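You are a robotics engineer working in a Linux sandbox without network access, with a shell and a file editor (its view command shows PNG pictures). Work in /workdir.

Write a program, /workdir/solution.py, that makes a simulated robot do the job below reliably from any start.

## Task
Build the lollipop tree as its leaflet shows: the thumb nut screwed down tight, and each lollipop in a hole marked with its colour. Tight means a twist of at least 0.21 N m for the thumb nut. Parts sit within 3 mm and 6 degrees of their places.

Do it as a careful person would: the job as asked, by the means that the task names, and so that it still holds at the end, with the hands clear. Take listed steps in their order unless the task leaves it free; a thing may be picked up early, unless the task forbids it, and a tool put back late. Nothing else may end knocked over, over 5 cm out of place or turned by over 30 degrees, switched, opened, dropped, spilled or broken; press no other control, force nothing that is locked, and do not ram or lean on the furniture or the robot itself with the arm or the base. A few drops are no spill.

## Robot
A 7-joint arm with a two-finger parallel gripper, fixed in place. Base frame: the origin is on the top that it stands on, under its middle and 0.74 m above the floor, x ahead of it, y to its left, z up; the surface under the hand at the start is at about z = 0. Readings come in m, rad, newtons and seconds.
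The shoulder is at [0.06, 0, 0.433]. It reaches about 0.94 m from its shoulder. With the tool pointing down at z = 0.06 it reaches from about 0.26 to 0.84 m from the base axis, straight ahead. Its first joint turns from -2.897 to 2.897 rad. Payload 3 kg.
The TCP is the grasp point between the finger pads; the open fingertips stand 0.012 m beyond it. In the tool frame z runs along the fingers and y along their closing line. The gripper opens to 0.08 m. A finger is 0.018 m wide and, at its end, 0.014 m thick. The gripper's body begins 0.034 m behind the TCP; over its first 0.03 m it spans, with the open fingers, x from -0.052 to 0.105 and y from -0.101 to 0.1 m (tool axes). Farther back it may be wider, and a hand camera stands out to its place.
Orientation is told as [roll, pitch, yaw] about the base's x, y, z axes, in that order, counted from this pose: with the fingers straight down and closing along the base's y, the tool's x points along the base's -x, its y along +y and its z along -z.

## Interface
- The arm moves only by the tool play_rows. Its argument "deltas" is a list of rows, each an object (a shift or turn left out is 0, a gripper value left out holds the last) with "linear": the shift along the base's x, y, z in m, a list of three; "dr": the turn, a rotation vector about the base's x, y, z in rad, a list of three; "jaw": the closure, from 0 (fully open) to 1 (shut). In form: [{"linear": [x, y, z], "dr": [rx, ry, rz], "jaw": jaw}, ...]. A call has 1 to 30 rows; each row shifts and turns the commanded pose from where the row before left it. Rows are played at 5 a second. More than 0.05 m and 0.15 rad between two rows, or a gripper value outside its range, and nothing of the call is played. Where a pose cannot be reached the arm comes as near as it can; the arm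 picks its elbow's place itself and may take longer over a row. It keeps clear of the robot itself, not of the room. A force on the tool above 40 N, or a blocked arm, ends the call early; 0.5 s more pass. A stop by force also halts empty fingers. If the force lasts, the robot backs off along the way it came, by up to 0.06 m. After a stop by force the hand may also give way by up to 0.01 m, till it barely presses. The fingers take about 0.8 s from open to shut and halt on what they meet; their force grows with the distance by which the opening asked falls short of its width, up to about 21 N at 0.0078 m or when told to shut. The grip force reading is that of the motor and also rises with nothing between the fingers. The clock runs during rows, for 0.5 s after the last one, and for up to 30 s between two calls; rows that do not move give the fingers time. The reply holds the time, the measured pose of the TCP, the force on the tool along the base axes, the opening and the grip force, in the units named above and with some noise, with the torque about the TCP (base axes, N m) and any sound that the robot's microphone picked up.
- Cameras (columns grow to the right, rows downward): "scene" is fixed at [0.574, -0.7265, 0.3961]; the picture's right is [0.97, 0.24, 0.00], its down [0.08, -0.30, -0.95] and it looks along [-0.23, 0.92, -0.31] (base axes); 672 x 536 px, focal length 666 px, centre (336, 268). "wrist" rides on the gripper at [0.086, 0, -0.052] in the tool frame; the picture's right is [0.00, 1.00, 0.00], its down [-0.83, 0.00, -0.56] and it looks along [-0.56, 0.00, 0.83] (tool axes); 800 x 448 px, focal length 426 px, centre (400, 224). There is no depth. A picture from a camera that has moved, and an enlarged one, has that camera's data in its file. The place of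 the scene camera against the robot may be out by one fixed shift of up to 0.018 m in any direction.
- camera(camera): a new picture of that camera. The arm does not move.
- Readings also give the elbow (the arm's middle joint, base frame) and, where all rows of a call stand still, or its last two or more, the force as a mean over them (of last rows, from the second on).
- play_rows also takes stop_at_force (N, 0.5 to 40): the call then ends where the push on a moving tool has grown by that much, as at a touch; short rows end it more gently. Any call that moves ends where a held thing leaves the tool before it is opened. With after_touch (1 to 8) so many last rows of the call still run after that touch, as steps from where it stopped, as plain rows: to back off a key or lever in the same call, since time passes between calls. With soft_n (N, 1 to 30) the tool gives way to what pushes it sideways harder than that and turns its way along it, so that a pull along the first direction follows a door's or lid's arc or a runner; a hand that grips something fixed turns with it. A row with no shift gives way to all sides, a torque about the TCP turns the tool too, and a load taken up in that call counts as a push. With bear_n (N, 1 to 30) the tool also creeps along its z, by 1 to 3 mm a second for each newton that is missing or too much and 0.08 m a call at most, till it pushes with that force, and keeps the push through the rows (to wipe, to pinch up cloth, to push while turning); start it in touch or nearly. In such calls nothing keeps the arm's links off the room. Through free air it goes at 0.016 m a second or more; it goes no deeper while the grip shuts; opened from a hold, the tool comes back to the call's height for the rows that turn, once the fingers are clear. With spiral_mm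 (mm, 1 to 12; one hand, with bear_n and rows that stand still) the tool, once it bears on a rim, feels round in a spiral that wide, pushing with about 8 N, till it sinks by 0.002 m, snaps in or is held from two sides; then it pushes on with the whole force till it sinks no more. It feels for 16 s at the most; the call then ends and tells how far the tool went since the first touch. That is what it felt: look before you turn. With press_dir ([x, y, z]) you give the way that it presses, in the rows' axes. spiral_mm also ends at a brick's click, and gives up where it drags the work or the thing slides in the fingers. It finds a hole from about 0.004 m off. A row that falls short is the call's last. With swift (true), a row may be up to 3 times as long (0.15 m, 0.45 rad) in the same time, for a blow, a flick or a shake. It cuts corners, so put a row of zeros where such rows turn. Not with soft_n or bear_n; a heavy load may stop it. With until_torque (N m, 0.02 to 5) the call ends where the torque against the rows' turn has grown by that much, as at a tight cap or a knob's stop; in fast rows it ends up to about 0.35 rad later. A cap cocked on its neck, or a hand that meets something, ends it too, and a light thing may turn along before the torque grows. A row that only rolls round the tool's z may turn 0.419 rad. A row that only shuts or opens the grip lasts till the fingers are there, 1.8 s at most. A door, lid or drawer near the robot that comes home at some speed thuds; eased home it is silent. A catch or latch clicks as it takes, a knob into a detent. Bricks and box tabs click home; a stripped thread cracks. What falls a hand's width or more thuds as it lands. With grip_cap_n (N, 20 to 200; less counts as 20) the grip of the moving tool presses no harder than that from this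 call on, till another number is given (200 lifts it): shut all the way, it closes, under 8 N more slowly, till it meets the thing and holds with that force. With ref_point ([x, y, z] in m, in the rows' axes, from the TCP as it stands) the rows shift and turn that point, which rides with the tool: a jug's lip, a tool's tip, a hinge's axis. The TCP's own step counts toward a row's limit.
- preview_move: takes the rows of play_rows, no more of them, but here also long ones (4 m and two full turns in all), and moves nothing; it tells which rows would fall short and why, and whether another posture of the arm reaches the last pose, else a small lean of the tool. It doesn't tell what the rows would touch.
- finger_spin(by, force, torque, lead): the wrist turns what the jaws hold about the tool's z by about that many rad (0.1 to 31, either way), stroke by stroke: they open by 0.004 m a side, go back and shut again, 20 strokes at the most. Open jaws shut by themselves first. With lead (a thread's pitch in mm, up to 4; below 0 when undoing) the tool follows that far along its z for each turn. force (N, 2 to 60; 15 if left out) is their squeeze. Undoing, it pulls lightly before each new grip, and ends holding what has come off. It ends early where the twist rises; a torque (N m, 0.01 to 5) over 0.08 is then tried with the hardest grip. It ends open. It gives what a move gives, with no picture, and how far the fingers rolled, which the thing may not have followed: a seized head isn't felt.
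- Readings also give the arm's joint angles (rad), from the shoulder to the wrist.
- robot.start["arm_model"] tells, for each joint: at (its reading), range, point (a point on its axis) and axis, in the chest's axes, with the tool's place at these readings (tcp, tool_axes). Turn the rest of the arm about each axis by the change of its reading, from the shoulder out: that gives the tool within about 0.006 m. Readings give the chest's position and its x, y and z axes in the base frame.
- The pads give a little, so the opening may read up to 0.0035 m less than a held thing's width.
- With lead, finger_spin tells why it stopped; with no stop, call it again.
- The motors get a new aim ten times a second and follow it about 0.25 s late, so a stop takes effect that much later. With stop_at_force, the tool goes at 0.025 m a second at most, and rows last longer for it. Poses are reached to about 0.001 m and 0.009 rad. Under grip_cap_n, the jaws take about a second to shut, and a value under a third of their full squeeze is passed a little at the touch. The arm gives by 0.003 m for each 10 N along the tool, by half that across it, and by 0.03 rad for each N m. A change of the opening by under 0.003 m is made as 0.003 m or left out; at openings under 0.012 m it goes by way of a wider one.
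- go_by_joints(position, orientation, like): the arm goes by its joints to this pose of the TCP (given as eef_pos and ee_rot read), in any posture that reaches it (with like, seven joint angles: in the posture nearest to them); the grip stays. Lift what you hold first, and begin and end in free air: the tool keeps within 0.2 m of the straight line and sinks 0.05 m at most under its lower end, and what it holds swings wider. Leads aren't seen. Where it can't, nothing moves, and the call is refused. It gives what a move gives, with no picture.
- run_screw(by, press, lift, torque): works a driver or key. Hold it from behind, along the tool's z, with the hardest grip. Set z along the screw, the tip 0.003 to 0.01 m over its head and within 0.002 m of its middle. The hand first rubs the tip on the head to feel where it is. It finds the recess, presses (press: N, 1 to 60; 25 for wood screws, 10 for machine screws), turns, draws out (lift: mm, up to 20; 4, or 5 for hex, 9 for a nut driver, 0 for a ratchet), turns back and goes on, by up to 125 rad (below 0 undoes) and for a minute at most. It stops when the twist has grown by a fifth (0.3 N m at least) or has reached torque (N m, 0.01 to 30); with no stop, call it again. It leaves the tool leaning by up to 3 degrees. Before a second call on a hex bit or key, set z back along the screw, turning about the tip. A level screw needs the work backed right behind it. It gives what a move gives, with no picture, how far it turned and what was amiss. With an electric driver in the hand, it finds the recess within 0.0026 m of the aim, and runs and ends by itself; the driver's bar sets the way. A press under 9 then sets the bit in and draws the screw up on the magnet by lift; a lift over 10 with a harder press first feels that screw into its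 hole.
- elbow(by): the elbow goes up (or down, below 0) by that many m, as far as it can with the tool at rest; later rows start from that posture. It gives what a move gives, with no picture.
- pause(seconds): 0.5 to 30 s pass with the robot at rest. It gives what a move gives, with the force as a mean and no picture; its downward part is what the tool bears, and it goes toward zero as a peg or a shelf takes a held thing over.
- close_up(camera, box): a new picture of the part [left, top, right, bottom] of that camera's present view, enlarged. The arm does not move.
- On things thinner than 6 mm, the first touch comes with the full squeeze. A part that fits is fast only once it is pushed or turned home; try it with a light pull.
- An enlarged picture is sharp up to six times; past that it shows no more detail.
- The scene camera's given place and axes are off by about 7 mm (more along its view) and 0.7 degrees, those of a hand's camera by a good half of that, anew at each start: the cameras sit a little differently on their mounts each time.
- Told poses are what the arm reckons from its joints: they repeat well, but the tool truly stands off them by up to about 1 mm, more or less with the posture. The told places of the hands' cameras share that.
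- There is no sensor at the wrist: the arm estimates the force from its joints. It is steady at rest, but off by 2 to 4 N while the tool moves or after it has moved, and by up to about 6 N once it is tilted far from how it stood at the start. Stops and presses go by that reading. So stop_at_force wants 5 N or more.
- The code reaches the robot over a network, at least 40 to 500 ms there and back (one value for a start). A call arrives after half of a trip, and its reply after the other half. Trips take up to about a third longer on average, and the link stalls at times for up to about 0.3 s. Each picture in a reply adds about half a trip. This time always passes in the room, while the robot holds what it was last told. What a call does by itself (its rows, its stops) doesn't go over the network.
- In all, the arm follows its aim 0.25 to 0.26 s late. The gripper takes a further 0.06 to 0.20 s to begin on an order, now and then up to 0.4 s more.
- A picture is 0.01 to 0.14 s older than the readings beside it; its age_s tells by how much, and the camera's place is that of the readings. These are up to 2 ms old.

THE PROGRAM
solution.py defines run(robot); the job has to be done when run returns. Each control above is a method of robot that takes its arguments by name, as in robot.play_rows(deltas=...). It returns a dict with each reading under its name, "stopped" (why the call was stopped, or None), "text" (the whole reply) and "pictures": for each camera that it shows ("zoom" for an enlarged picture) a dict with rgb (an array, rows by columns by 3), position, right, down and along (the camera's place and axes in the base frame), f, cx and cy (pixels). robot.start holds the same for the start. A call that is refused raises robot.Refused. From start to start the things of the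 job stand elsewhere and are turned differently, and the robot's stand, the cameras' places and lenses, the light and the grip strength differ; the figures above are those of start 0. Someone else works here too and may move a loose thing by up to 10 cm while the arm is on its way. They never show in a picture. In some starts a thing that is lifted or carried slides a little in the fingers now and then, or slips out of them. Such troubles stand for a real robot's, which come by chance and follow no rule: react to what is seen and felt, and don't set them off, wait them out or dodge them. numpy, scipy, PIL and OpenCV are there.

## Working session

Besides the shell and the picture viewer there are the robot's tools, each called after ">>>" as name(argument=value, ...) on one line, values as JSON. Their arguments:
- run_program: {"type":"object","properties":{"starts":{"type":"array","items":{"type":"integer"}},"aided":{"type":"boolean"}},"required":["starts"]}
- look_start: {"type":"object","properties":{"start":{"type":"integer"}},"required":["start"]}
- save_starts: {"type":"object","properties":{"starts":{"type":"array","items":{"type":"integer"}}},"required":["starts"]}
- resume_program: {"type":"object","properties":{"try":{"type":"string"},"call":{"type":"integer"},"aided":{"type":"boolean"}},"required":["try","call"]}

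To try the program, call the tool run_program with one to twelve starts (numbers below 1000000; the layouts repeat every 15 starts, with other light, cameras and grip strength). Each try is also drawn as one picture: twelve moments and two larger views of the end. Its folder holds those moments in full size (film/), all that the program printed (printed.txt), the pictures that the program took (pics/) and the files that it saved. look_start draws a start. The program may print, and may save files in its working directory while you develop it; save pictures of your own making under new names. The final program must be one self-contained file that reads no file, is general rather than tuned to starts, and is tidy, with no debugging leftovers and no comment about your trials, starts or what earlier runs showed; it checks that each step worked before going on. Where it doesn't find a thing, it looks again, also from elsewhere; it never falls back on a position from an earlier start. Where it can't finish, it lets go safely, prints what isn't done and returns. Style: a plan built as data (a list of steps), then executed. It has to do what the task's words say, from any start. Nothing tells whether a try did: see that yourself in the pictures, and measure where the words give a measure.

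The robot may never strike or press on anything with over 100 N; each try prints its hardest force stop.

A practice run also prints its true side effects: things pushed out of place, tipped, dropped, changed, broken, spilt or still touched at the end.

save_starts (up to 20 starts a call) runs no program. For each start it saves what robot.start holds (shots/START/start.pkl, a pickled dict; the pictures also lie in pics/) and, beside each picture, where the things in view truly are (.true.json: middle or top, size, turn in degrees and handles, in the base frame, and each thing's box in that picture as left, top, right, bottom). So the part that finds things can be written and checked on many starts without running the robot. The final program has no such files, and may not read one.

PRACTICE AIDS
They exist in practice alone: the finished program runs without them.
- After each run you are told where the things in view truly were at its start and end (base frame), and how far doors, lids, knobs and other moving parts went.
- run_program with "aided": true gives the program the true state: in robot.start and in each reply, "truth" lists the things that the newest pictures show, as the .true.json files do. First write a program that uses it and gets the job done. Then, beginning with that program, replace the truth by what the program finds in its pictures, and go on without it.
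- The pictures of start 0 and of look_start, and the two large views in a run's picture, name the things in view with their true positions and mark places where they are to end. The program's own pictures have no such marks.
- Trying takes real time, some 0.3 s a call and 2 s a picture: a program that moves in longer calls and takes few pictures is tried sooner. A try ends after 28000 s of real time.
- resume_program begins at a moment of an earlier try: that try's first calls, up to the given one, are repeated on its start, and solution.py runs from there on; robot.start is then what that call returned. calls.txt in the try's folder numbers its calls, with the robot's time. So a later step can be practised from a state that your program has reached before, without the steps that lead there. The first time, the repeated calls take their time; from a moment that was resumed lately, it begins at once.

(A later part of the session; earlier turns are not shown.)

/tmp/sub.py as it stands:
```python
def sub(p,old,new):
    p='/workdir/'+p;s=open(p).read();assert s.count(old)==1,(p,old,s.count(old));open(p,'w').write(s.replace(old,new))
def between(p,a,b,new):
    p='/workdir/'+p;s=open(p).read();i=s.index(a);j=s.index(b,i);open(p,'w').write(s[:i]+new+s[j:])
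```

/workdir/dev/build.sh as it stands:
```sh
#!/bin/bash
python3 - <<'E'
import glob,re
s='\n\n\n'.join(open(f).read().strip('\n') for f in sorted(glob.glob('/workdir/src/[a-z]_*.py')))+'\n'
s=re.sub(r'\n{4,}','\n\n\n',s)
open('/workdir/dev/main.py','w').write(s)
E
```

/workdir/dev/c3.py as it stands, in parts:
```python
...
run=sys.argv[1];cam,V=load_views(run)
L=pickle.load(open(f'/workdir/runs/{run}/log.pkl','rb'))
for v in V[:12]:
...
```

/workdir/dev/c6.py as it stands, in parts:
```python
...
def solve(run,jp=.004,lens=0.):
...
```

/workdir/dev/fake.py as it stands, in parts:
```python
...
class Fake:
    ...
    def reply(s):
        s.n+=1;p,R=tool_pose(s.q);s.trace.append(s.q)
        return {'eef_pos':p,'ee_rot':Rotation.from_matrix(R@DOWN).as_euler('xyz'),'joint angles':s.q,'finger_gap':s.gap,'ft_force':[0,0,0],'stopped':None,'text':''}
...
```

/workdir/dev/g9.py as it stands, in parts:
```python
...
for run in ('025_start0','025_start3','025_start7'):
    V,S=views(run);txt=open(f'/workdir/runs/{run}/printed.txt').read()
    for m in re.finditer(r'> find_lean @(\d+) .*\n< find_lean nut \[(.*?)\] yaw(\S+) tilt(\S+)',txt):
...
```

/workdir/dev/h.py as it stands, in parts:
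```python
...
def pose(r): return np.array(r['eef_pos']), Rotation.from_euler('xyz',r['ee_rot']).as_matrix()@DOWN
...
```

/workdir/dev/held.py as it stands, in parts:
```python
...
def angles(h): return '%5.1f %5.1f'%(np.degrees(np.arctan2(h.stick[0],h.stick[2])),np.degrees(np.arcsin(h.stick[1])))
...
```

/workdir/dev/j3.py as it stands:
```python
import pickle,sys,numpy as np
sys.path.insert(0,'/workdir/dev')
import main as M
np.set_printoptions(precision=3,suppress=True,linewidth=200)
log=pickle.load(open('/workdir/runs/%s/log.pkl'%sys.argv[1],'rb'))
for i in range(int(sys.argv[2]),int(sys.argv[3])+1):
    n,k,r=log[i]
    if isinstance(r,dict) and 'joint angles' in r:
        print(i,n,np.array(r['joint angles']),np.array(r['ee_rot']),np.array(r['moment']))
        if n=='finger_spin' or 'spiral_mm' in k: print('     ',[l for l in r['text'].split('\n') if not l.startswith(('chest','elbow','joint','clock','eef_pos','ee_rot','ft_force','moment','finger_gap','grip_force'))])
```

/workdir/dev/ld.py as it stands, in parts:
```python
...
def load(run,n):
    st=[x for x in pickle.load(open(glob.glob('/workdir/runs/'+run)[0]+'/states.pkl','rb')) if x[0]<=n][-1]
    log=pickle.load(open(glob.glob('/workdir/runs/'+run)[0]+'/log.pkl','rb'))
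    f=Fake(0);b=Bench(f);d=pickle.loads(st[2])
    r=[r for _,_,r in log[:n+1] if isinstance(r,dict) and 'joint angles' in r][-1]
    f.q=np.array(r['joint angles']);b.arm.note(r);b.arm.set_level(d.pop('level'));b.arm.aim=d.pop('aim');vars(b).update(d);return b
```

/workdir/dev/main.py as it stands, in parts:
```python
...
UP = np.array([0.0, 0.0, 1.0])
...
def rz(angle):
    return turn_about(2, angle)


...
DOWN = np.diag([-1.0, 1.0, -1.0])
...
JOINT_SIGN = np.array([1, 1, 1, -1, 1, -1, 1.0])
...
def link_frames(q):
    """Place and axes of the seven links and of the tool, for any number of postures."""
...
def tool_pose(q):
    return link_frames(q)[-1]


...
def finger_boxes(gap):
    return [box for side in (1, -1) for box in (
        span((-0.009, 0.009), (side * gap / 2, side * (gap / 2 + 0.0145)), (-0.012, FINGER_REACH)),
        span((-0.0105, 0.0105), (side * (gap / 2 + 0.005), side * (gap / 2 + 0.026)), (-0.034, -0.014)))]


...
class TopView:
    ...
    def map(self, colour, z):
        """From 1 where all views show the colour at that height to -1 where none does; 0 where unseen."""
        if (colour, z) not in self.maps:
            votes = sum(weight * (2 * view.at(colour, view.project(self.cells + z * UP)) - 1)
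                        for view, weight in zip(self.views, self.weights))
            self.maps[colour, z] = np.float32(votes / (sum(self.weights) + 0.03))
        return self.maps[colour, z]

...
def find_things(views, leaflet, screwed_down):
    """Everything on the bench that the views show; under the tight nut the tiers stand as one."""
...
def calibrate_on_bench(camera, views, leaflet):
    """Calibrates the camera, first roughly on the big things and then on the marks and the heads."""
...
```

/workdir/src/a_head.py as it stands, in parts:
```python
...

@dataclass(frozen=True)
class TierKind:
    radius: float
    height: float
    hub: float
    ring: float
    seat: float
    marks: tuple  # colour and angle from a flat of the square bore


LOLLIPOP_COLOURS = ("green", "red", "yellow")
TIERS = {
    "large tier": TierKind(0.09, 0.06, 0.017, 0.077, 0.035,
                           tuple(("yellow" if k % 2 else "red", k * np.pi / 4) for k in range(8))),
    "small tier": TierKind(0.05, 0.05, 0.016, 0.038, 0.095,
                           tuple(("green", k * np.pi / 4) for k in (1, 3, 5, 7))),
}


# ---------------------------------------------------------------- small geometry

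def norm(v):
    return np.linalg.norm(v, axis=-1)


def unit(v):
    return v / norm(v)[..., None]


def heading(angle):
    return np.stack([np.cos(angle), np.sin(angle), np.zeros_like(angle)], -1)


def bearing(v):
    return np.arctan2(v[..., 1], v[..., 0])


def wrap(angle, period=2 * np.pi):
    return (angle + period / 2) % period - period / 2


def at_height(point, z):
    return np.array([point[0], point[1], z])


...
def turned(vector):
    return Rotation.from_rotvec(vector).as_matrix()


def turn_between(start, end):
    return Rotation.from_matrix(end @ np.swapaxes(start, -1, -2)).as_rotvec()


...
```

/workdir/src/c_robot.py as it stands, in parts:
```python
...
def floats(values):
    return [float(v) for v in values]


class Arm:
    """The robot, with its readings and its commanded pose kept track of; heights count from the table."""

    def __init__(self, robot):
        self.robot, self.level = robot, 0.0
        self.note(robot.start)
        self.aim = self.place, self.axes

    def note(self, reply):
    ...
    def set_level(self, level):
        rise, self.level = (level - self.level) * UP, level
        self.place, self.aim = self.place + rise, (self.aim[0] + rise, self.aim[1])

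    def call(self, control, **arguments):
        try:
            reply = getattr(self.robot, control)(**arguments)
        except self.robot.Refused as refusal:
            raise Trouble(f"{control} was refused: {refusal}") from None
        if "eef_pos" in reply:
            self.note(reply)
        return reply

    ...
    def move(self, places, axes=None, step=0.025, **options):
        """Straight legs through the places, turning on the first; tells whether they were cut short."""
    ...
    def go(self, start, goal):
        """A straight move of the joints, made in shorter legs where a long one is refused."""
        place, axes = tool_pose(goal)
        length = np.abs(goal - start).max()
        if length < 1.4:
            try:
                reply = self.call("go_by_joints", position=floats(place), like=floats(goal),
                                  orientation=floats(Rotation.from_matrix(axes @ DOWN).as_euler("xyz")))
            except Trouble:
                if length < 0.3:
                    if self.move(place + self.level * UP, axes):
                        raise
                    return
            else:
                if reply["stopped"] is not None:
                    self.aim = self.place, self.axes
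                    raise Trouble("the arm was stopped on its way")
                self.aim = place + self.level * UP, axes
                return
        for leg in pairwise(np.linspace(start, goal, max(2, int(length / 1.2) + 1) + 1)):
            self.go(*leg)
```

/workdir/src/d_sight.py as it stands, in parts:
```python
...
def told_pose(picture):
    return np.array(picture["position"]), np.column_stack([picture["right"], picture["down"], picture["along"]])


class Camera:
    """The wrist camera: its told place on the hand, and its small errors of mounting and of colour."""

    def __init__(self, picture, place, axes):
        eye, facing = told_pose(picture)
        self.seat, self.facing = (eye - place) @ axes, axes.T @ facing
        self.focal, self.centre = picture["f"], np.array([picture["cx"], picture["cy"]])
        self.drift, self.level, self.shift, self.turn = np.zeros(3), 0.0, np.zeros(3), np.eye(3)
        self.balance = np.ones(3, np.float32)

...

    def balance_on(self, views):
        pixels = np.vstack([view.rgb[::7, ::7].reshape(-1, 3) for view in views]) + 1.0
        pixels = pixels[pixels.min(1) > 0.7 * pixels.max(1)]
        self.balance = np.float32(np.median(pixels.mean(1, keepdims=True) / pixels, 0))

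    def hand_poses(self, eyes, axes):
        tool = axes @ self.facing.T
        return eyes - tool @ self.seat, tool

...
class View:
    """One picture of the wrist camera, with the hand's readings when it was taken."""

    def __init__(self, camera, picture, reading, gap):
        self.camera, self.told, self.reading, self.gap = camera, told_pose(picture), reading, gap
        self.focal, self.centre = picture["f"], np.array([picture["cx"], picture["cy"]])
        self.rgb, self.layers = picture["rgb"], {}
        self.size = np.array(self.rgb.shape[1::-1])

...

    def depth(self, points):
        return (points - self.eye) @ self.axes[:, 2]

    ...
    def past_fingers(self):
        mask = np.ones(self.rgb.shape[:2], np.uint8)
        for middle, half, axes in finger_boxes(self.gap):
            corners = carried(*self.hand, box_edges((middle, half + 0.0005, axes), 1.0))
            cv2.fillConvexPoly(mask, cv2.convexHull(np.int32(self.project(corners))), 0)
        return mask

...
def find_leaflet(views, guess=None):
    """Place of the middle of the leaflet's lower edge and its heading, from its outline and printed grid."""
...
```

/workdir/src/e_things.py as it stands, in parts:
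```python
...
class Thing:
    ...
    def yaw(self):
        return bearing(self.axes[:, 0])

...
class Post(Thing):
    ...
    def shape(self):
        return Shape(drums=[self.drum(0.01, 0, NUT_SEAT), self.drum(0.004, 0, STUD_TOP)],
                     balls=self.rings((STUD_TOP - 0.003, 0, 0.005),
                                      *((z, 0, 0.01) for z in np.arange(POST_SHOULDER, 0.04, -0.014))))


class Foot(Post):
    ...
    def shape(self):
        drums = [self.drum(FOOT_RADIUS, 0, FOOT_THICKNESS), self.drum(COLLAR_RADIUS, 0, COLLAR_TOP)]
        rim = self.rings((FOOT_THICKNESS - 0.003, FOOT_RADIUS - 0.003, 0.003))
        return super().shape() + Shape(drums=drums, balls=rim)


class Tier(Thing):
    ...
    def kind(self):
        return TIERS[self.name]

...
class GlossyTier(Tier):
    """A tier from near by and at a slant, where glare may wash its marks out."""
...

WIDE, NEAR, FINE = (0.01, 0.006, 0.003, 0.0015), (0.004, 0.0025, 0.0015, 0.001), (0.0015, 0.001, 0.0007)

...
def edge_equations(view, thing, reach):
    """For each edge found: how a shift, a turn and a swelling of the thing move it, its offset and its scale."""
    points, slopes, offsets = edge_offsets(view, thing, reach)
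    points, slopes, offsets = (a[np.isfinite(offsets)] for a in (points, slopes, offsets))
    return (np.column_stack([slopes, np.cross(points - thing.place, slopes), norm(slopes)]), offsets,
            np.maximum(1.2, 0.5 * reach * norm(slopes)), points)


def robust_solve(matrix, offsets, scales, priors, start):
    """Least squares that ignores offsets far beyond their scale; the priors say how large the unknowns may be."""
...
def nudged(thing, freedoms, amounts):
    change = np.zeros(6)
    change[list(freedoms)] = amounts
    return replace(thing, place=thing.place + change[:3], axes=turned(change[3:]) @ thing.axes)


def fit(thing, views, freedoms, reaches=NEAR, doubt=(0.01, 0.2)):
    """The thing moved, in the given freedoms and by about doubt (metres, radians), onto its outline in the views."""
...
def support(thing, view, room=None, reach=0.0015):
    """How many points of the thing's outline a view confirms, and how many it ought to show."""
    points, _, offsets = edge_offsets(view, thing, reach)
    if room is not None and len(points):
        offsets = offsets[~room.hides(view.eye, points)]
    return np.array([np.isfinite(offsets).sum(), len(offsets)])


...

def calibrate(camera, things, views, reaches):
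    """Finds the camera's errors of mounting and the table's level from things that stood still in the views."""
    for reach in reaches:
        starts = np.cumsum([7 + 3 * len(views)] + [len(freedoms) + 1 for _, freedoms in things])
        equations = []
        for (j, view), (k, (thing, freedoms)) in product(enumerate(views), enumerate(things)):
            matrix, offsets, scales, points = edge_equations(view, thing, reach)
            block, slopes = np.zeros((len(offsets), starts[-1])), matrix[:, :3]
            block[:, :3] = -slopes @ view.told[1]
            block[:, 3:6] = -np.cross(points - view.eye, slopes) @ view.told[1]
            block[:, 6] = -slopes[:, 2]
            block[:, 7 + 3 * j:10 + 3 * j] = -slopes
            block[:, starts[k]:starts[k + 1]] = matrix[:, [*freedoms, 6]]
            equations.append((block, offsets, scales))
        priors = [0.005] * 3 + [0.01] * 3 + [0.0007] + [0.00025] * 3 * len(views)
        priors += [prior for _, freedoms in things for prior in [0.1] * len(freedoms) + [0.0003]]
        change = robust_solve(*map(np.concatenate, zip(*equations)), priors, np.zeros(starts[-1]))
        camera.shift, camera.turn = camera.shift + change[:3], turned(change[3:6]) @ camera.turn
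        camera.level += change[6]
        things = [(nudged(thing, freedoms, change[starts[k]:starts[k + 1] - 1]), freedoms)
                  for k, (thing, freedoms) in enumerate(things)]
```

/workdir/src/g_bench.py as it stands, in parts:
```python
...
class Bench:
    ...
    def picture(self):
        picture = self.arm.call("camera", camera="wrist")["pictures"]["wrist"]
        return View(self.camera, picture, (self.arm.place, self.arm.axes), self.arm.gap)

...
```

```bash
cd /workdir/dev; export OMP_NUM_THREADS=1 OPENBLAS_NUM_THREADS=1; cat > c7.py <<'E'
from c6 import *
import io,contextlib
out={}
for d in sorted(glob.glob('/workdir/runs/0[3-9]*/log.pkl')):
    run=d.split('/')[3]
    if int(run[:3])<37: continue
    with contextlib.redirect_stdout(io.StringIO()): G,W,Q=solve(run,.004)
    L=pickle.load(open(d,'rb'));q0=np.array(L[0][2]['joint angles'])
    qs=np.array([r['joint angles'] for n,k,r in L if isinstance(r,dict) and 'joint angles' in r and r['eef_pos'][2]<.1])
    e=lambda q:(tool_pose(q+G[9:16])[0]-tool_pose(q)[0]+G[6:9])*1e3
    print(run,G[9:16]*1e3,'off',G[6:9]*1e3,'start',e(q0),'work mean',e(qs).mean(0),'sd',e(qs).std(0),flush=True)
    out[run]=G
pickle.dump(out,open('/tmp/ref.pkl','wb'))
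print(np.array(list(out.values())).mean(0)*1e3,np.array(list(out.values())).std(0)*1e3,sep='\n')
E
python3 c7.py
```

```text
037_start14 [-1.3  1.6  0.5 -0.4  0.5 -1.4 -0.5] off [-0.1  0.2 -0.6] start [-0.3 -0.2 -1.2] work mean [-0.1 -0.1 -1.2] sd [0.2 0.2 0.4]
037_start29 [-2.6 -0.5  1.2 -0.3  0.5  0.4  0.5] off [-0.4 -0.3 -1.7] start [-0.1 -0.9 -1.4] work mean [-0.6 -0.8 -1.5] sd [0. 0. 0.]
037_start44 [-2.6 -2.   0.7  0.8 -1.6  1.4  1.1] off [-0.6 -0.4 -2.3] start [-1.2 -1.  -2.1] work mean [-0.6 -1.  -1.5] sd [0.7 0.3 0.2]
037_start59 [-1.  -0.6 -0.5  1.5 -1.1 -1.1 -1.1] off [-0.1 -0.2 -1.4] start [-0.2 -0.9 -1.6] work mean [-0.5 -0.5 -1.3] sd [0.6 0.4 0.1]
037_start74 [-0.5  0.8 -1.5  0.7  1.1 -1.   0.8] off [-0.4 -0.3 -1.5] start [-0.2 -1.3 -2.1] work mean [-0.8 -0.8 -2.1] sd [0.7 0.6 0.2]
037_start89 [-1.5 -2.1 -1.1  2.3 -0.7 -1.2  0.8] off [-0.3 -0.1 -1.8] start [-1.5 -0.6 -1.7] work mean [-1.3 -0.3 -1.3] sd [0.1 0.1 0. ]
039_start62 [ 2.3  1.5 -2.1 -1.  -0.3  1.   0.3] off [-0.4  0.4 -1.7] start [-0.3  0.5 -2. ] work mean [-0.5  0.6 -2.2] sd [0.2 0.2 0.3]
039_start63 [-1.6 -1.8 -0.3  2.  -1.3 -0.4  0.4] off [ 0.7 -0.1 -1.2] start [-0.2 -0.5 -1.4] work mean [-0.1 -0.9 -0.8] sd [0.4 0.3 0.1]
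039_start65 [ 0.8 -0.6  0.  -0.4 -0.2 -0.6  0.4] off [-0.2  0.3 -0.7] start [ 0.4  0.4 -0.3] work mean [ 0.4  0.4 -0.3] sd [0.2 0.3 0.2]
039_start67 [-0.6 -2.9  1.1  1.1 -0.5  1.1  0.6] off [-0.6  0.5 -2.3] start [-1.   0.6 -1.7] work mean [-0.4  0.9 -1.2] sd [0.3 0.2 0.3]
039_start68 [ 0.6 -0.4 -0.3  0.3 -0.6  0.6  0.4] off [-0.5 -0.5 -1.3] start [-0.7 -0.3 -1.3] work mean [-0.5 -0.3 -1.2] sd [0.1 0.1 0.1]
039_start70 [-1.4  0.3  0.4 -0.8  0.5  0.3  0.2] off [ 0.2  0.5 -2.5] start [ 0.5  0.1 -2.3] work mean [ 0.3  0.  -2.4] sd [0.2 0.2 0. ]
039_start71 [-2.1  0.3 -0.8  0.3 -0.4 -1.1 -0. ] off [ 0.8  0.1 -0.4] start [-0.8  0.2 -0.6] work mean [-0.4 -0.4 -0.6] sd [0.9 0.6 0.1]
040_start76 [-1.3 -2.   0.5  0.6  0.4 -1.  -0.5] off [ 0.3  1.7 -0.6] start [0.  1.4 0. ] work mean [0.2 1.1 0.2] sd [0.5 0.3 0.2]
040_start79 [-1.1 -1.6  1.   0.4 -0.7  0.2 -0.5] off [ 0.5  0.2 -1.6] start [ 0.5  0.  -1.1] work mean [ 0.8  0.2 -1. ] sd [0.2 0.2 0.3]
040_start81 [ 1.7 -2.   0.4  0.9 -2.2 -2.4 -0.4] off [ 1.  -0.8  0.6] start [ 1.8 -1.   1.3] work mean [ 1.9 -0.9  1.4] sd [0.4 0.6 0.2]
040_start83 [ 1.2  0.7 -1.7 -0.4 -1.8  0.4  0.6] off [-0.4 -1.2 -1.4] start [-0.6 -1.4 -1.6] work mean [-0.6 -1.5 -1.7] sd [0.2 0.2 0.2]
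040_start84 [-0.5 -1.8 -0.3  1.7  0.4 -0.5 -0.1] off [ 0.4  0.7 -1.7] start [ 0.1  1.1 -1.4] work mean [ 0.   0.6 -1.2] sd [0.2 0.3 0.1]
040_start87 [-0.7 -0.   0.6  0.8  0.9  0.3 -0.2] off [ 0.9  0.5 -1.3] start [ 0.8  1.  -1.6] work mean [ 0.6  0.8 -1.4] sd [0.2 0.2 0.1]
041_start103 [ 4.5  3.1 -2.5 -3.8 -2.   2.5  0.6] off [-1.1  1.5 -1.9] start [-0.6  2.5 -2. ] work mean [-0.4  2.  -2.7] sd [0.7 0.5 0.3]
041_start109 [-3.5 -6.6 -0.3  5.3  3.9 -5.7  0.1] off [ 0.7  0.4 -1. ] start [-0.   0.6 -0.6] work mean [ 1.2 -0.8  1.1] sd [1.2 1.  0.6]
041_start119 [-0.3 -0.1 -0.8  0.8  1.6 -1.9  0. ] off [-0.  -0.  -1.4] start [ 0.  -0.5 -1.5] work mean [-0.  -0.4 -1.5] sd [0.4 0.3 0.2]
041_start90 [ 1.8  2.2  0.  -0.1 -0.9  0.5  0.2] off [ 0.  -0.3 -1.4] start [-0.3  0.1 -2.2] work mean [-0.5  0.1 -2.2] sd [0.5 0.9 0.3]
041_start94 [-1.6  0.9  1.3 -0.5 -0.3  0.9  0.1] off [ 0.3 -0.1 -1.2] start [ 0.3 -0.2 -1.6] work mean [ 0.2 -0.2 -1.6] sd [0.2 0.2 0.2]
041_start99 [ 1.1 -0.3 -0.3  0.  -2.3  1.6 -0.3] off [-0.6  0.7 -2.3] start [-0.8  0.9 -2.4] work mean [-0.4  0.8 -2.2] sd [0.3 0.3 0.2]
[ 0.2 -0.4 -0.2  0.2 -0.2  0.8  0.   0.1 -1.4 -0.4 -0.6 -0.2  0.5 -0.3 -0.3  0.1 -0.   0.  -0. ]
[2.  2.3 4.2 3.8 3.8 4.3 0.5 0.6 0.7 1.8 1.9 1.  1.5 1.3 1.6 0.5 0.  0.  0. ]
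```

```bash
cd /workdir/dev; cp main.py good_041.py; grep -n "\.level\|set_level\|\.reading\|\.told\|\.mount\b\|\.gap\b.*view\|view\.gap\|View(" ../src/*.py; cat sub.py fake.py
```

```text
../src/c_robot.py:16:        self.robot, self.level = robot, 0.0
../src/c_robot.py:21:        self.place = reply["eef_pos"] + self.level * UP
../src/c_robot.py:25:    def set_level(self, level):
../src/c_robot.py:26:        rise, self.level = (level - self.level) * UP, level
../src/c_robot.py:70:                    if self.move(place + self.level * UP, axes):
../src/c_robot.py:77:                self.aim = place + self.level * UP, axes
../src/d_sight.py:32:        self.drift, self.level, self.shift, self.turn = np.zeros(3), 0.0, np.zeros(3), np.eye(3)
../src/d_sight.py:37:        matrix = np.vstack([np.hstack([view.reading[1], np.eye(3)]) for view in views])
../src/d_sight.py:38:        offsets = np.concatenate([view.told[0] - view.reading[0] for view in views])
../src/d_sight.py:41:        self.facing = Rotation.from_matrix([view.reading[1].T @ view.told[1] for view in views]).mean().as_matrix()
../src/d_sight.py:62:        self.camera, self.told, self.reading, self.gap = camera, told_pose(picture), reading, gap
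../src/d_sight.py:69:        return self.told[0] - self.camera.drift + self.camera.level * UP
../src/d_sight.py:73:        return self.camera.hand_poses(self.mount, self.told[1])
../src/d_sight.py:77:        return self.mount + self.told[1] @ self.camera.shift
../src/d_sight.py:81:        return self.told[1] @ self.camera.turn
../src/e_things.py:347:            block[:, :3] = -slopes @ view.told[1]
../src/e_things.py:348:            block[:, 3:6] = -np.cross(points - view.eye, slopes) @ view.told[1]
../src/e_things.py:357:        camera.level += change[6]
../src/f_find.py:268:    top = TopView(views, leaflet, room)
../src/f_find.py:291:        top = TopView(views, leaflet, room)
../src/g_bench.py:86:        return View(self.camera, picture, (self.arm.place, self.arm.axes), self.arm.gap)
../src/g_bench.py:95:        return View(self.camera, picture, view.reading, view.gap)
../src/g_bench.py:151:                self.arm.set_level(self.camera.level)
def sub(p,old,new):
    p='/workdir/'+p;s=open(p).read();assert s.count(old)==1,(p,old,s.count(old));open(p,'w').write(s.replace(old,new))
def between(p,a,b,new):
    p='/workdir/'+p;s=open(p).read();i=s.index(a);j=s.index(b,i);open(p,'w').write(s[:i]+new+s[j:])
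"""kinematic stand-in for the robot, for testing motion planning offline"""
import sys; sys.path.insert(0,'/workdir/dev')
from main import *
import pickle
class Fake:
    class Refused(Exception): pass
    def __init__(s,n):
        s.start=pickle.load(open(f'/workdir/shots/{n}/start.pkl','rb'));s.q=np.array(s.start['joint angles']);s.gap=.08;s.trace=[s.q];s.n=0
    def reply(s):
        s.n+=1;p,R=tool_pose(s.q);s.trace.append(s.q)
        return {'eef_pos':p,'ee_rot':Rotation.from_matrix(R@DOWN).as_euler('xyz'),'joint angles':s.q,'finger_gap':s.gap,'ft_force':[0,0,0],'stopped':None,'text':''}
    def go_by_joints(s,position,orientation,like): s.q=np.array(like);return s.reply()
    def play_rows(s,deltas,**k):
        p,R=tool_pose(s.q)
        for r in deltas:
            p=p+r.get('linear',0);R=turned(r.get('dr',(0,0,0)))@R;q=settle(s.q,p,R)
            if q is None: print('   FAKE out of reach',p);return s.reply()|{'text':'out of reach'}
            s.q=q
            if 'jaw' in r:s.gap=.08*(1-r['jaw'])
        return s.reply()
    def camera(s,camera): return {'pictures':s.start['pictures']}
```

```bash
cd /workdir/dev; export OMP_NUM_THREADS=1 OPENBLAS_NUM_THREADS=1; python3 - <<'E'
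from sub import *
between('src/c_robot.py','class Arm:','    def call(','''@dataclass(frozen=True)
class Reading:
    """The hand's pose, the joint angles and the opening, as the robot tells them."""
    place: np.ndarray
    axes: np.ndarray
    q: np.ndarray
    gap: float

    @staticmethod
    def of(reply):
        return Reading(np.array(reply["eef_pos"]), Rotation.from_euler("xyz", reply["ee_rot"]).as_matrix() @ DOWN,
                       np.array(reply["joint angles"]), reply["finger_gap"])


@dataclass(frozen=True)
class ArmErrors:
    """What has to be added to told heights to count them from the table, and to told joint angles."""
    level: float = 0.0
    zeros: np.ndarray = field(default_factory=lambda: np.zeros(7))

    def corrected(self, place, axes, q):
        """Where something on the hand truly is that is told to be at a pose."""
        (told, true), (told_axes, true_axes) = tool_pose(np.array([q, q + self.zeros]))
        turn = true_axes @ told_axes.T
        return true + turn @ (place - told) + self.level * UP, turn @ axes


class Arm:
    """The robot, with its readings and its commanded pose kept track of and corrected for its errors."""

    def __init__(self, robot):
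        self.robot, self.reading = robot, Reading.of(robot.start)
        self.allow_for(ArmErrors())

    def allow_for(self, errors):
        self.errors = errors
        self.note(self.reading)
        self.aim = self.place, self.axes

    def note(self, reading):
        self.reading, self.q, self.gap = reading, reading.q + self.errors.zeros, reading.gap
        self.place, self.axes = self.errors.corrected(reading.place, reading.axes, reading.q)

''')
sub('src/c_robot.py','self.note(reply)','self.note(Reading.of(reply))')
sub('src/c_robot.py','''        place, axes = tool_pose(goal)
        length = np.abs(goal - start).max()
''','''        length, told = np.abs(goal - start).max(), goal - self.errors.zeros
        place, axes = tool_pose(told)
        aim = self.errors.corrected(place, axes, told)
''')
sub('src/c_robot.py','like=floats(goal)','like=floats(told)')
sub('src/c_robot.py','self.move(place + self.level * UP, axes)','self.move(*aim)')
sub('src/c_robot.py','self.aim = place + self.level * UP, axes','self.aim = aim')
between('src/d_sight.py','    def __init__(self, picture, place, axes):','    def balance_on','''    def __init__(self, picture, reading):
        eye, facing = told_pose(picture)
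        self.seat, self.facing = (eye - reading.place) @ reading.axes, reading.axes.T @ facing
        self.focal, self.centre = picture["f"], np.array([picture["cx"], picture["cy"]])
        self.drift, self.shift, self.turn, self.arm_errors = np.zeros(3), np.zeros(3), np.eye(3), ArmErrors()
        self.balance = np.ones(3, np.float32)

    def seat_on(self, views):
        """Makes the camera's told places agree with the hand's readings."""
        matrix = np.vstack([np.hstack([view.reading.axes, np.eye(3)]) for view in views])
        offsets = np.concatenate([view.told[0] - view.reading.place for view in views])
        self.seat, self.drift = np.split(np.linalg.lstsq(matrix, offsets, rcond=None)[0], 2)
        self.facing = Rotation.from_matrix([view.reading.axes.T @ view.told[1] for view in views]).mean().as_matrix()
        self.arm_errors = ArmErrors(self.drift[2])
        for view in views:
            view.locate()

''')
between('src/d_sight.py','    def __init__(self, camera, picture, reading, gap):','    def depth(','''    def __init__(self, camera, picture, reading):
        self.camera, self.told, self.reading = camera, told_pose(picture), reading
        self.focal, self.centre = picture["f"], np.array([picture["cx"], picture["cy"]])
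        self.rgb, self.layers = picture["rgb"], {}
        self.size = np.array(self.rgb.shape[1::-1])
        self.locate()

    def locate(self):
        """Works out where the hand and the camera truly were, from their errors as these are now known."""
        camera = self.camera
        mount, self.facing = camera.arm_errors.corrected(self.told[0] - camera.drift, self.told[1], self.reading.q)
        self.hand = camera.hand_poses(mount, self.facing)
        self.eye, self.axes = mount + self.facing @ camera.shift, self.facing @ camera.turn

''')
sub('src/d_sight.py','finger_boxes(self.gap)','finger_boxes(self.reading.gap)')
s=open('/workdir/src/e_things.py').read();i=s.index('def calibrate(')
open('/workdir/src/e_things.py','w').write(s[:i]+'''def error_slopes(view, points, slopes):
    """How edges move with the camera's shift and turn on its mount, the table's level and the joints' zeros."""
    hinges = [np.cross(points - place, slopes) @ axes[:, 2] for place, axes in link_frames(view.reading.q)[:7]]
    return -np.column_stack([slopes @ view.facing, np.cross(points - view.eye, slopes) @ view.facing, slopes[:, 2],
                             np.transpose(hinges) * JOINT_SIGN])


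def calibrate(camera, things, views, reaches):
    """Finds the errors of the camera and the arm from things that stood still in the views."""
    doubts = [0.005] * 3 + [0.007] * 3 + [LEVEL_DOUBT] + [ZERO_DOUBT] * 7
    starts = np.cumsum([len(doubts) + 3 * len(views)] + [len(freedoms) + 1 for _, freedoms in things])
    priors = doubts + [VIEW_DOUBT] * 3 * len(views)
    priors += [prior for _, freedoms in things for prior in [0.1] * len(freedoms) + [0.0003]]
    for reach in reaches:
        equations = []
        for (j, view), (k, (thing, freedoms)) in product(enumerate(views), enumerate(things)):
            matrix, offsets, scales, points = edge_equations(view, thing, reach)
            block = np.zeros((len(offsets), starts[-1]))
            block[:, :len(doubts)] = error_slopes(view, points, matrix[:, :3])
            block[:, len(doubts) + 3 * j + np.arange(3)] = -matrix[:, :3]
            block[:, starts[k]:starts[k + 1]] = matrix[:, [*freedoms, 6]]
            equations.append((block, offsets, scales))
        known = np.r_[camera.shift, turn_between(np.eye(3), camera.turn), camera.arm_errors.level - camera.drift[2],
                      camera.arm_errors.zeros, np.zeros(starts[-1] - len(doubts))]
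        found = robust_solve(*map(np.concatenate, zip(*equations)), priors, known)
        camera.shift, camera.turn = found[:3], turned(found[3:6])
        camera.arm_errors = ArmErrors(found[6] + camera.drift[2], found[7:14])
        things = [(nudged(thing, freedoms, found[starts[k]:starts[k + 1] - 1]), freedoms)
                  for k, (thing, freedoms) in enumerate(things)]
        for view in views:
            view.locate()
''')
sub('src/e_things.py','WIDE, NEAR, FINE =','LEVEL_DOUBT, ZERO_DOUBT, VIEW_DOUBT = 0.0007, 0.0025, 0.00025\nWIDE, NEAR, FINE =')
sub('src/g_bench.py','View(self.camera, picture, (self.arm.place, self.arm.axes), self.arm.gap)','View(self.camera, picture, self.arm.reading)')
sub('src/g_bench.py','View(self.camera, picture, view.reading, view.gap)','View(self.camera, picture, view.reading)')
sub('src/g_bench.py','self.arm.set_level(self.camera.level)','self.arm.allow_for(self.camera.arm_errors)')
sub('src/g_bench.py','self.arm.place, self.arm.axes)\n        self.leaflet','self.arm.reading)\n        self.leaflet')
E
./build.sh; python3 lint.py
cat > c8.py <<'E'
"""calibration quality on logged runs: near views against the survey"""
import sys,importlib,pickle,glob,re,numpy as np
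sys.path.insert(0,'/workdir/dev')
M=importlib.import_module(sys.argv[1]);new=hasattr(M,'Reading')
for a in sys.argv[2:]:
    if '=' in a: k,v=a.split('=');setattr(M,k,eval(v))
from scipy.spatial.transform import Rotation
np.set_printoptions(precision=1,suppress=True,linewidth=250)
def views(run):
    L=pickle.load(open(f'/workdir/runs/{run}/log.pkl','rb'));cam=None;V=[]
    for i,(n,k,r) in enumerate(L):
        if not isinstance(r,dict):continue
        if 'eef_pos' in r: st=r
        p=(r.get('pictures') or {}).get('wrist')
        if p is None: continue
        hand=np.array(st['eef_pos']),Rotation.from_euler('xyz',st['ee_rot']).as_matrix()@M.DOWN
        if new: cam=cam or M.Camera(p,M.Reading.of(st));mk=lambda p=p,st=st:M.View(cam,p,M.Reading.of(st))
        else: cam=cam or M.Camera(p,*hand);mk=lambda p=p,st=st,hand=hand:M.View(cam,p,hand,st['finger_gap'])
        if i: V.append((i,mk,hand[0][2],st['finger_gap']))
    return cam,V
def judge(run):
    cam,V=views(run);S=[m() for _,m,_,_ in V[:11]];cam.balance_on(S[:5]);lf=M.calibrate_on_bench(cam,S,M.find_leaflet(S[:5]))
    th=M.find_things(S,lf,False);lol=[t for t in th if isinstance(t,M.Lollipop) and t.place[2]<.027]
    txt=open(f'/workdir/runs/{run}/printed.txt').read();V={i:m for i,m,_,_ in V};D=[];Z=[]
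    vec=lambda s:np.array(s.split(),float)
    for n,c,p in re.findall(r'> look_again @(\d+) (red|green|yellow) \[([^\]]*)\]>',txt):
        p=vec(p);k=[t for t in lol if t.name==c and M.norm((t.place-p)[:2])<.008 and p[2]<.03]
        if k and int(n) in V:
            v=V[int(n)]();t=k[0];lol.remove(t);f=M.fit(M.replace(t,place=M.at_height(t.place,.0129)),[v],M.FLAT,M.WIDE,(.01,.1));s=M.support(f,v)
            if s[0]>20 and s[0]>.6*s[1]: D.append(M.norm((f.place-t.place)[:2])*1e3)
    for n,c,p,y in re.findall(r'> follow_tree @(\d+) .*\n.*\n< look_again (\w+ tier) \[([^\]]*)\] yaw(\S+)',txt):
        if int(n) in V:
            v=V[int(n)]();t=M.GlossyTier(c,vec(p),M.rz(np.radians(float(y))));f=M.fit(t,[v],M.UPRIGHT,M.NEAR,(.004,.03))
            if M.support(f,v)[0]>40: Z.append((f.place[2]-t.kind.seat)*1e3)
    D,Z=np.array(D),np.array(Z);e=cam.arm_errors if new else None
    if 'v' in sys.argv: print(run,'D med %.2f max %.1f'%(np.median(D),D.max()) if len(D) else '','Z %.2f sd %.2f'%(Z.mean(),Z.std()) if len(Z) else '',cam.shift*1e3,Rotation.from_matrix(cam.turn).as_rotvec()*1e3,*(('%.1f'%(e.level*1e3),e.zeros*1e3) if new else ('%.1f'%(cam.level*1e3),)),flush=True)
    return (np.median(D) if len(D) else np.nan),(Z.mean() if len(Z) else np.nan),(Z.std() if len(Z) else np.nan)
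R=np.array([judge(d.split('/')[3]) for d in sorted(glob.glob('/workdir/runs/0[3-9]*/log.pkl')) if int(d.split('/')[3][:3])>=37])
print(sys.argv[1:],'D rms %.2f  Z mean %.2f sd %.2f  within %.2f'%(np.sqrt(np.nanmean(R[:,0]**2)),np.nanmean(R[:,1]),np.nanstd(R[:,1]),np.nanmean(R[:,2])))
E
(python3 c8.py good_041 v > /tmp/o1.txt 2>&1 &  python3 c8.py main v > /tmp/o2.txt 2>&1; wait); cat /tmp/o1.txt /tmp/o2.txt
```

```text
unused tops ['run']
dups []
shadow move ['shift']
shadow shifted ['shift']
unused local patches ['view']
unused local patches ['view']
unused local patches ['view']
unused local patches ['view']
unused local patches ['view']
undefined []
037_start14   [ 0.9 -0.6 -5.3] [-4.4  9.   1.8] -1.9
037_start29   [-1.6 -2.6 -2.6] [ 1.1 -4.5  4.2] -0.9
037_start44   [ 2.3 -1.1 -5.7] [-3.8  1.4 10. ] -0.6
037_start59   [ 0.1 -3.5 -3.4] [ 4.9  0.9 -8.9] -0.3
037_start74   [ 0.9 -2.3  6.5] [-1.5 -4.5  5.4] -1.4
037_start89   [0.6 2.3 6.6] [4.8 0.5 6.7] -1.1
039_start62 D med 0.61 max 1.1 Z 0.04 sd 0.18 [2.1 4.8 3.2] [2.2 4.4 4. ] -0.4
039_start63 D med 0.63 max 2.0 Z 0.20 sd 0.29 [ 1.8 -4.   3.1] [2.6 3.9 4.6] -0.5
039_start65 D med 0.54 max 1.5 Z -0.18 sd 0.22 [ 0.1 -2.3  0.7] [-1.8  0.   2.4] -0.9
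039_start67 D med 0.68 max 1.0 Z -0.32 sd 0.23 [-2.8  1.9 -0.6] [-6.6  1.2  4.6] -1.1
039_start68 D med 0.24 max 0.5 Z 0.18 sd 0.19 [-0.3  2.3 -5.6] [-0.3  4.7  4.4] -0.4
039_start70 D med 0.34 max 0.6 Z -0.36 sd 0.20 [-1.9 -1.6  4.6] [ 1.3 -2.7  1.3] -1.4
039_start71 D med 0.60 max 1.1 Z -0.22 sd 0.23 [-1.6 -0.8  2.1] [ 1.  -1.9  0.3] -1.1
040_start76 D med 0.44 max 0.8 Z -0.71 sd 0.57 [3.3 3.3 1.1] [-1.6 -0.9 -6.6] -1.5
040_start79 D med 0.66 max 1.2 Z 0.10 sd 0.21 [-0.5 -0.1 -3.5] [ 1.2  1.4 -4.1] -0.9
040_start81 D med 1.55 max 2.6 Z -1.24 sd 0.28 [ 4.8  0.  -5.8] [10.2 -0.4 -6.4] -2.4
040_start83 D med 0.91 max 1.4 Z -0.22 sd 0.36 [-1.   0.6 -9.1] [0.3 0.7 2.8] -1.0
040_start84 D med 0.79 max 1.3 Z 0.10 sd 0.28 [ 1.  -4.8  2.1] [-3.7 -5.9 -4.1] -0.9
040_start87 D med 0.37 max 1.5 Z 0.51 sd 0.16 [ 2.2 -1.7  3.7] [1.1 4.8 2.7] -0.2
041_start103 D med 0.83 max 1.4 Z -0.02 sd 0.33 [0.2 2.9 5.3] [ 1.1 -3.7  1.4] -0.8
041_start109 D med 7.07 max 10.0 Z -2.45 sd 0.42 [ 0.  -1.3 -2.6] [-1.1 -5.7 -2.8] -3.5
041_start119 D med 0.84 max 1.3 Z -0.35 sd 0.31 [ 1.7 -0.4 -0.4] [ 1.5 -1.9 -2.2] -1.6
041_start90 D med 0.70 max 1.3 Z 0.15 sd 0.27 [-1.1 -1.5  3. ] [ 6.3 -6.7 -3. ] -0.6
041_start94 D med 1.11 max 1.3 Z 0.14 sd 0.26 [-1.8  2.1 -2.1] [-7.8 -5.4 -2.4] -0.3
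041_start99 D med 0.92 max 1.4 Z 0.20 sd 0.31 [-4.5  0.2  5.8] [ 5.4  2.9 -0.6] -0.9
['good_041', 'v'] D rms 1.79  Z mean -0.23 sd 0.65  within 0.28
037_start14   [ 0.9 -0.8 -5.1] [-4.4  9.   1.8] -0.9 [-0.   2.3  0.6 -2.   0.1 -0.1 -0.4]
037_start29   [-1.6 -2.8 -2.5] [ 1.  -4.2  3.7] -0.8 [-0.   0.4  0.3 -1.9 -0.1  1.1  0.6]
037_start44   [ 2.3 -1.1 -6.3] [-4.3  1.7  9.9] -1.3 [ 0.1 -0.  -0.9 -0.8 -1.5  1.6  0.9]
037_start59   [ 0.3 -3.4 -3.7] [ 4.7  0.2 -7.5] -1.0 [ 0.  -0.8 -0.8 -0.4 -1.3  1.  -0.8]
037_start74   [ 0.8 -2.6  6.5] [-1.8 -4.3  4.8] -0.5 [ 0.1  2.6 -3.  -0.8  0.4 -1.2  0.8]
037_start89   [0.6 2.2 6.5] [4.7 0.8 6.1] -1.0 [-0.1 -0.3  0.6 -0.  -0.3 -0.1  0.7]
039_start62 D med 0.52 max 1.2 Z -0.39 sd 0.36 [2.4 5.1 2.7] [2.  3.8 4.5] -1.1 [ 0.   0.8 -1.9  0.  -0.8  0.6  0.2]
039_start63 D med 0.52 max 1.3 Z -0.02 sd 0.28 [ 2.2 -3.4  2.6] [2.8 3.3 4.7] -0.9 [ 0.1  0.4 -0.5  1.6 -1.4 -0.3  0.3]
039_start65 D med 0.44 max 0.7 Z -0.06 sd 0.23 [-0.  -2.5  0.7] [-1.7  0.3  2.2] -0.9 [ 0.  -1.1 -0.1 -0.4  0.  -0.2  0.2]
039_start67 D med 0.48 max 1.1 Z -0.30 sd 0.47 [-2.8  2.  -0.7] [-6.7  1.4  4. ] -1.2 [ 0.1  0.6  2.  -0.5  0.7  0.8  0.2]
039_start68 D med 0.36 max 0.5 Z 0.07 sd 0.17 [-0.2  2.4 -5.8] [-0.4  4.6  4.2] -0.8 [ 0.  -0.   0.2  0.   0.   0.4  0.2]
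039_start70 D med 0.34 max 0.6 Z -0.25 sd 0.31 [-2.  -1.7  4.7] [ 1.3 -2.6  1.4] -1.1 [ 0.1  0.6 -0.6 -1.  -0.1  0.1  0.2]
039_start71 D med 0.56 max 1.0 Z -0.37 sd 0.26 [-1.6 -0.4  1.9] [ 1.4 -1.9 -0.1] -1.4 [0.  0.6 0.3 0.1 0.  0.2 0.2]
040_start76 D med 0.28 max 0.8 Z -0.03 sd 0.15 [3.1 2.5 1.4] [-2.  -0.7 -6.5] -0.9 [ 0.  -2.4  0.8  0.4  0.8 -0.4 -0.7]
040_start79 D med 0.37 max 0.9 Z 0.09 sd 0.19 [-0.4 -0.2 -3.4] [ 1.2  0.9 -3.4] -0.8 [-0.1 -0.1 -0.  -0.1 -0.5 -0.2 -0.5]
040_start81 D med 0.52 max 1.1 Z -0.31 sd 0.20 [ 5.3 -0.6 -4.9] [ 9.8 -1.  -4.6] -1.0 [-0.  -1.2  0.3  0.1 -2.3 -0.9 -0.2]
040_start83 D med 0.52 max 1.0 Z -0.31 sd 0.34 [-0.6  1.  -9.3] [0.3 0.1 3.5] -1.2 [ 0.1  0.9 -0.3 -0.3 -1.1  0.1  0.3]
040_start84 D med 0.56 max 1.2 Z -0.02 sd 0.30 [ 0.9 -4.9  2. ] [-3.7 -5.8 -4.5] -1.1 [ 0.2 -0.1 -0.4 -0.3  0.7  0.3 -0. ]
040_start87 D med 0.35 max 0.6 Z -0.04 sd 0.15 [ 2.1 -1.3  3.4] [1.4 4.8 2.3] -1.0 [-0.1  1.  -0.5 -1.   0.8  1.  -0.1]
041_start103 D med 0.71 max 1.1 Z -0.32 sd 0.50 [0.2 3.  5. ] [ 0.7 -3.8  1.8] -1.0 [ 0.1  2.4 -1.3 -1.9 -1.   1.   0.4]
041_start109 D med 0.19 max 0.7 Z -0.10 sd 0.20 [-0.9 -1.1 -1.1] [ 1.9 -5.5 -2.4] -0.5 [-0.1 -5.4 -1.4  4.7  4.3 -6.   0.1]
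041_start119 D med 0.40 max 0.9 Z -0.07 sd 0.26 [ 1.6 -0.8  0.1] [ 1.8 -2.  -2.5] -0.4 [ 0.1  1.3 -0.9 -0.7  1.1 -1.4  0. ]
041_start90 D med 0.46 max 1.5 Z 0.06 sd 0.24 [-1.  -1.4  2.6] [ 5.9 -6.9 -2.3] -0.9 [ 0.   0.1 -0.   0.5 -0.8  0.   0.2]
041_start94 D med 0.77 max 1.0 Z -0.02 sd 0.27 [-1.9  2.7 -2.6] [-7.5 -5.1 -2.5] -0.7 [-0.2  1.   1.3  0.5  0.3 -0.2  0.2]
041_start99 D med 0.49 max 1.1 Z -0.12 sd 0.29 [-4.2  0.3  5.5] [5.1 2.2 0.6] -1.3 [ 0.2  0.5 -0.9 -0.1 -1.3  0.6 -0.4]
['main', 'v'] D rms 0.48  Z mean -0.13 sd 0.15  within 0.27
```

```bash
cd /workdir/dev; export OMP_NUM_THREADS=1 OPENBLAS_NUM_THREADS=1; sed -i 's/\[:3\])>=37/[:3])>=39/' c8.py
(python3 c8.py main ZERO_DOUBT=0.0015 & python3 c8.py main ZERO_DOUBT=0.004; wait;  python3 c8.py main VIEW_DOUBT=0.00012 & python3 c8.py main LEVEL_DOUBT=0.0003; wait) 2>&1 | tail
```

```text
Still running in the background as job /tmp/bash_jobs.1000/9a20b2e4a117 (pid 24355).
```

```bash
cat /tmp/bash_jobs.1000/9a20b2e4a117/stdout; cd /workdir/dev; export OMP_NUM_THREADS=1 OPENBLAS_NUM_THREADS=1; python3 j3.py 041_start94 228 240 | cut -c1-260; python3 j3.py 041_start90 221 228 | cut -c1-200;  python3 j3.py 040_start79 185 200 | cut -c1-260
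```

```text
['main', 'ZERO_DOUBT=0.0015'] D rms 0.47  Z mean -0.13 sd 0.15  within 0.26
['main', 'ZERO_DOUBT=0.004'] D rms 0.49  Z mean -0.13 sd 0.16  within 0.28
['main', 'LEVEL_DOUBT=0.0003'] D rms 0.48  Z mean -0.17 sd 0.14  within 0.27
['main', 'VIEW_DOUBT=0.00012'] D rms 0.48  Z mean -0.16 sd 0.15  within 0.26
228 play_rows [-0.127  0.068 -0.056  2.922  0.002  0.15  -2.101] [0.    0.003 1.918] [-0.06 -0.22 -0.07]
229 play_rows [-0.127  0.068 -0.056  2.922  0.002  0.15  -2.101] [0.    0.003 1.918] [-0.06 -0.21 -0.08]
230 finger_spin [ 0.506  0.08  -0.62   2.918  0.274  0.169  0.667] [-0.005  0.001 -1.049] [-0.03 -0.12  0.04]
      ['mean force: [0.64, 1.36, -1.92]', 'fingers rolled: 15.603', 'strokes: 6']
231 play_rows [ 0.506  0.08  -0.62   2.918  0.274  0.169  0.667] [-0.005  0.001 -1.049] [-0.02 -0.13  0.02]
232 play_rows [ 0.237  0.068 -0.38   2.923  0.18   0.161 -0.757] [0.003 0.    0.436] [0.03 0.03 0.12]
233 play_rows [ 0.024  0.063 -0.199  2.927  0.045  0.157 -2.14 ] [0.005 0.003 1.922] [-0.11  0.02 -0.07]
234 finger_spin [ 0.541  0.08  -0.677  2.934  0.286  0.155  0.714] [-0.007 -0.004 -1.131] [ 0.26 -0.18 -0.06]
      ['mean force: [0.97, -1.14, -0.9]', 'fingers rolled: 15.603', 'strokes: 6']
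235 play_rows [ 0.541  0.08  -0.677  2.934  0.286  0.155  0.714] [-0.007 -0.004 -1.131] [ 0.27 -0.16 -0.07]
236 play_rows [ 0.258  0.063 -0.433  2.936  0.157  0.161 -0.724] [0.004 0.009 0.394] [ 0.01 -0.01  0.01]
237 play_rows [ 0.028  0.058 -0.232  2.941  0.047  0.147 -2.171] [0.007 0.004 1.92 ] [ 0.05 -0.12 -0.17]
238 finger_spin [ 0.607  0.089 -0.742  2.939  0.356  0.143  0.951] [ 0.    -0.011 -1.435] [ 0.08 -0.08 -0.02]
      ['stops so far: 1, the hardest at 40 N', 'stopped: the force on the tool passed its limit at 40 N (the readings are from after the stop); the commanded pose is now the measured one', 'fingers rolled: 6.109', 'strokes: 3']
239 play_rows [ 0.604  0.091 -0.735  2.936  0.36   0.145  0.941] [ 0.    -0.011 -1.428] [ 0.11 -0.19 -0.19]
240 play_rows [ 0.246  0.065 -0.433  2.941  0.201  0.15  -0.637] [0.003 0.004 0.251] [ 0.01 -0.15 -0.12]
221 play_rows [ 0.354  0.08   0.161  2.897 -0.031  0.164 -1.742] [-0.004 -0.007  2.286] [-0.04  0.27  0.17]
222 play_rows [ 0.354  0.08   0.161  2.897 -0.031  0.164 -1.742] [-0.004 -0.007  2.286] [-0.12  0.27  0.2 ]
223 finger_spin [ 0.6    0.093 -0.059  2.904  0.026  0.127  1.272] [ 0.016 -0.007 -0.756] [-0.06  0.19  0.22]
      ['mean force: [0.18, 0.18, -1.11]', 'fingers rolled: 15.603', 'strokes: 6']
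224 play_rows [ 0.6    0.093 -0.059  2.904  0.026  0.127  1.271] [ 0.016 -0.007 -0.756] [-0.05  0.18  0.22]
225 play_rows [ 0.318  0.091  0.183  2.897 -0.124  0.15  -0.145] [-0.003 -0.005  0.768] [0.07 0.13 0.1 ]
226 play_rows [ 0.026  0.106  0.431  2.89  -0.271  0.157 -1.571] [-0.004 -0.002  2.295] [0.07 0.16 0.18]
227 finger_spin [ 1.073  0.112 -0.457  2.89   0.353  0.154  1.023] [ 0.009  0.002 -0.752] [-0.1   0.36  0.  ]
      ['mean force: [-0.04, -0.33, -0.16]', 'fingers rolled: 15.603', 'strokes: 6']
228 play_rows [ 1.073  0.112 -0.457  2.89   0.351  0.154  1.023] [ 0.009  0.002 -0.752] [-0.08  0.37  0.  ]
185 play_rows [-0.126  0.063 -0.056  2.923  0.002  0.154 -2.094] [0.001 0.003 1.913] [-0.05 -0.02 -0.13]
      ['mean force: [-0.75, -1.72, 7.11]', 'the tool went since the first touch: [-0.0002, -0.0016, -0.0053]', 'stopped in row 5: it sank and bears again, or is held from two sides; the commanded pose is now the measured one']
186 play_rows [-0.126  0.063 -0.056  2.923  0.002  0.155 -2.094] [0.001 0.003 1.913] [-0.04 -0.02 -0.14]
187 finger_spin [ 0.988  0.161 -0.986  2.894  0.689  0.206  2.059] [ 0.003 -0.002 -2.73 ] [-0.02 -0.09 -0.21]
      ['stops so far: 1, the hardest at 46 N', 'stopped: the force on the tool passed its limit at 46 N (the readings are from after the stop); the commanded pose is now the measured one', 'fingers rolled: 3.944', 'strokes: 2']
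188 play_rows [ 0.974  0.161 -0.972  2.89   0.703  0.204  2.051] [ 0.002  0.002 -2.733] [-0.27 -0.15 -0.01]
189 play_rows [ 1.604  1.101 -1.375  2.793  1.576  1.061  2.079] [ 0.005 -0.001  3.065] [-0.19 -0.14 -0.07]
190 finger_spin [ 1.197  0.335 -1.114  2.833  1.121  0.342  1.883] [-0.007  0.005 -2.871] [-0.05 -0.25 -0.02]
      ['mean force: [0.2, -0.18, 0.96]', 'stops so far: 1, the hardest at 46 N', 'fingers rolled: 15.359', 'strokes: 6']
191 play_rows [ 1.199  0.335 -1.114  2.833  1.121  0.342  1.883] [-0.007  0.004 -2.871] [-0.05 -0.26 -0.01]
192 play_rows [ 1.58   1.073 -1.353  2.789  1.592  1.031  2.077] [-0.002  0.004  3.046] [-0.11 -0.05 -0.05]
193 finger_spin [ 1.107  0.302 -1.014  2.84   1.107  0.274  1.927] [ 0.012  0.011 -2.9  ] [-0.05 -0.04  0.02]
      ['mean force: [0.84, -0.49, -0.6]', 'stops so far: 1, the hardest at 46 N', 'fingers rolled: 15.359', 'strokes: 6']
194 play_rows [ 1.107  0.302 -1.014  2.84   1.107  0.274  1.927] [ 0.012  0.011 -2.9  ] [-0.06 -0.06  0.  ]
195 play_rows [ 1.529  0.918 -1.319  2.789  1.546  0.871  2.073] [0.003 0.009 3.04 ] [-0.1  -0.05 -0.05]
196 finger_spin [ 1.421  0.648 -1.258  2.796  1.407  0.613  0.571] [ 0.005 -0.007 -1.705] [ 0.05 -0.08 -0.07]
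      ['mean force: [-0.9, -0.37, 0.55]', 'stops so far: 1, the hardest at 46 N', 'fingers rolled: 1.99', 'strokes: 3', 'stopped: the twist at the wrist rose to the torque asked for']
197 play_rows [ 1.421  0.648 -1.257  2.796  1.407  0.613  0.571] [ 0.005 -0.007 -1.705] [ 0.05 -0.08 -0.05]
198 play_rows [ 1.555  1.004 -1.328  2.789  1.578  0.951  2.07 ] [0.007 0.004 3.049] [ 0.07  0.03 -0.02]
199 finger_spin [ 1.513  0.857 -1.312  2.791  1.51   0.82   0.709] [ 0.    -0.002 -1.864] [-0.04 -0.23 -0.15]
      ['mean force: [-0.41, 0.1, 1.57]', 'stops so far: 1, the hardest at 46 N', 'fingers rolled: 0.716', 'strokes: 3', 'stopped: the twist at the wrist rose to the torque asked for']
200 play_rows [ 1.513  0.857 -1.312  2.791  1.51   0.82   0.709] [ 0.    -0.002 -1.864] [-0.04 -0.23 -0.16]
```

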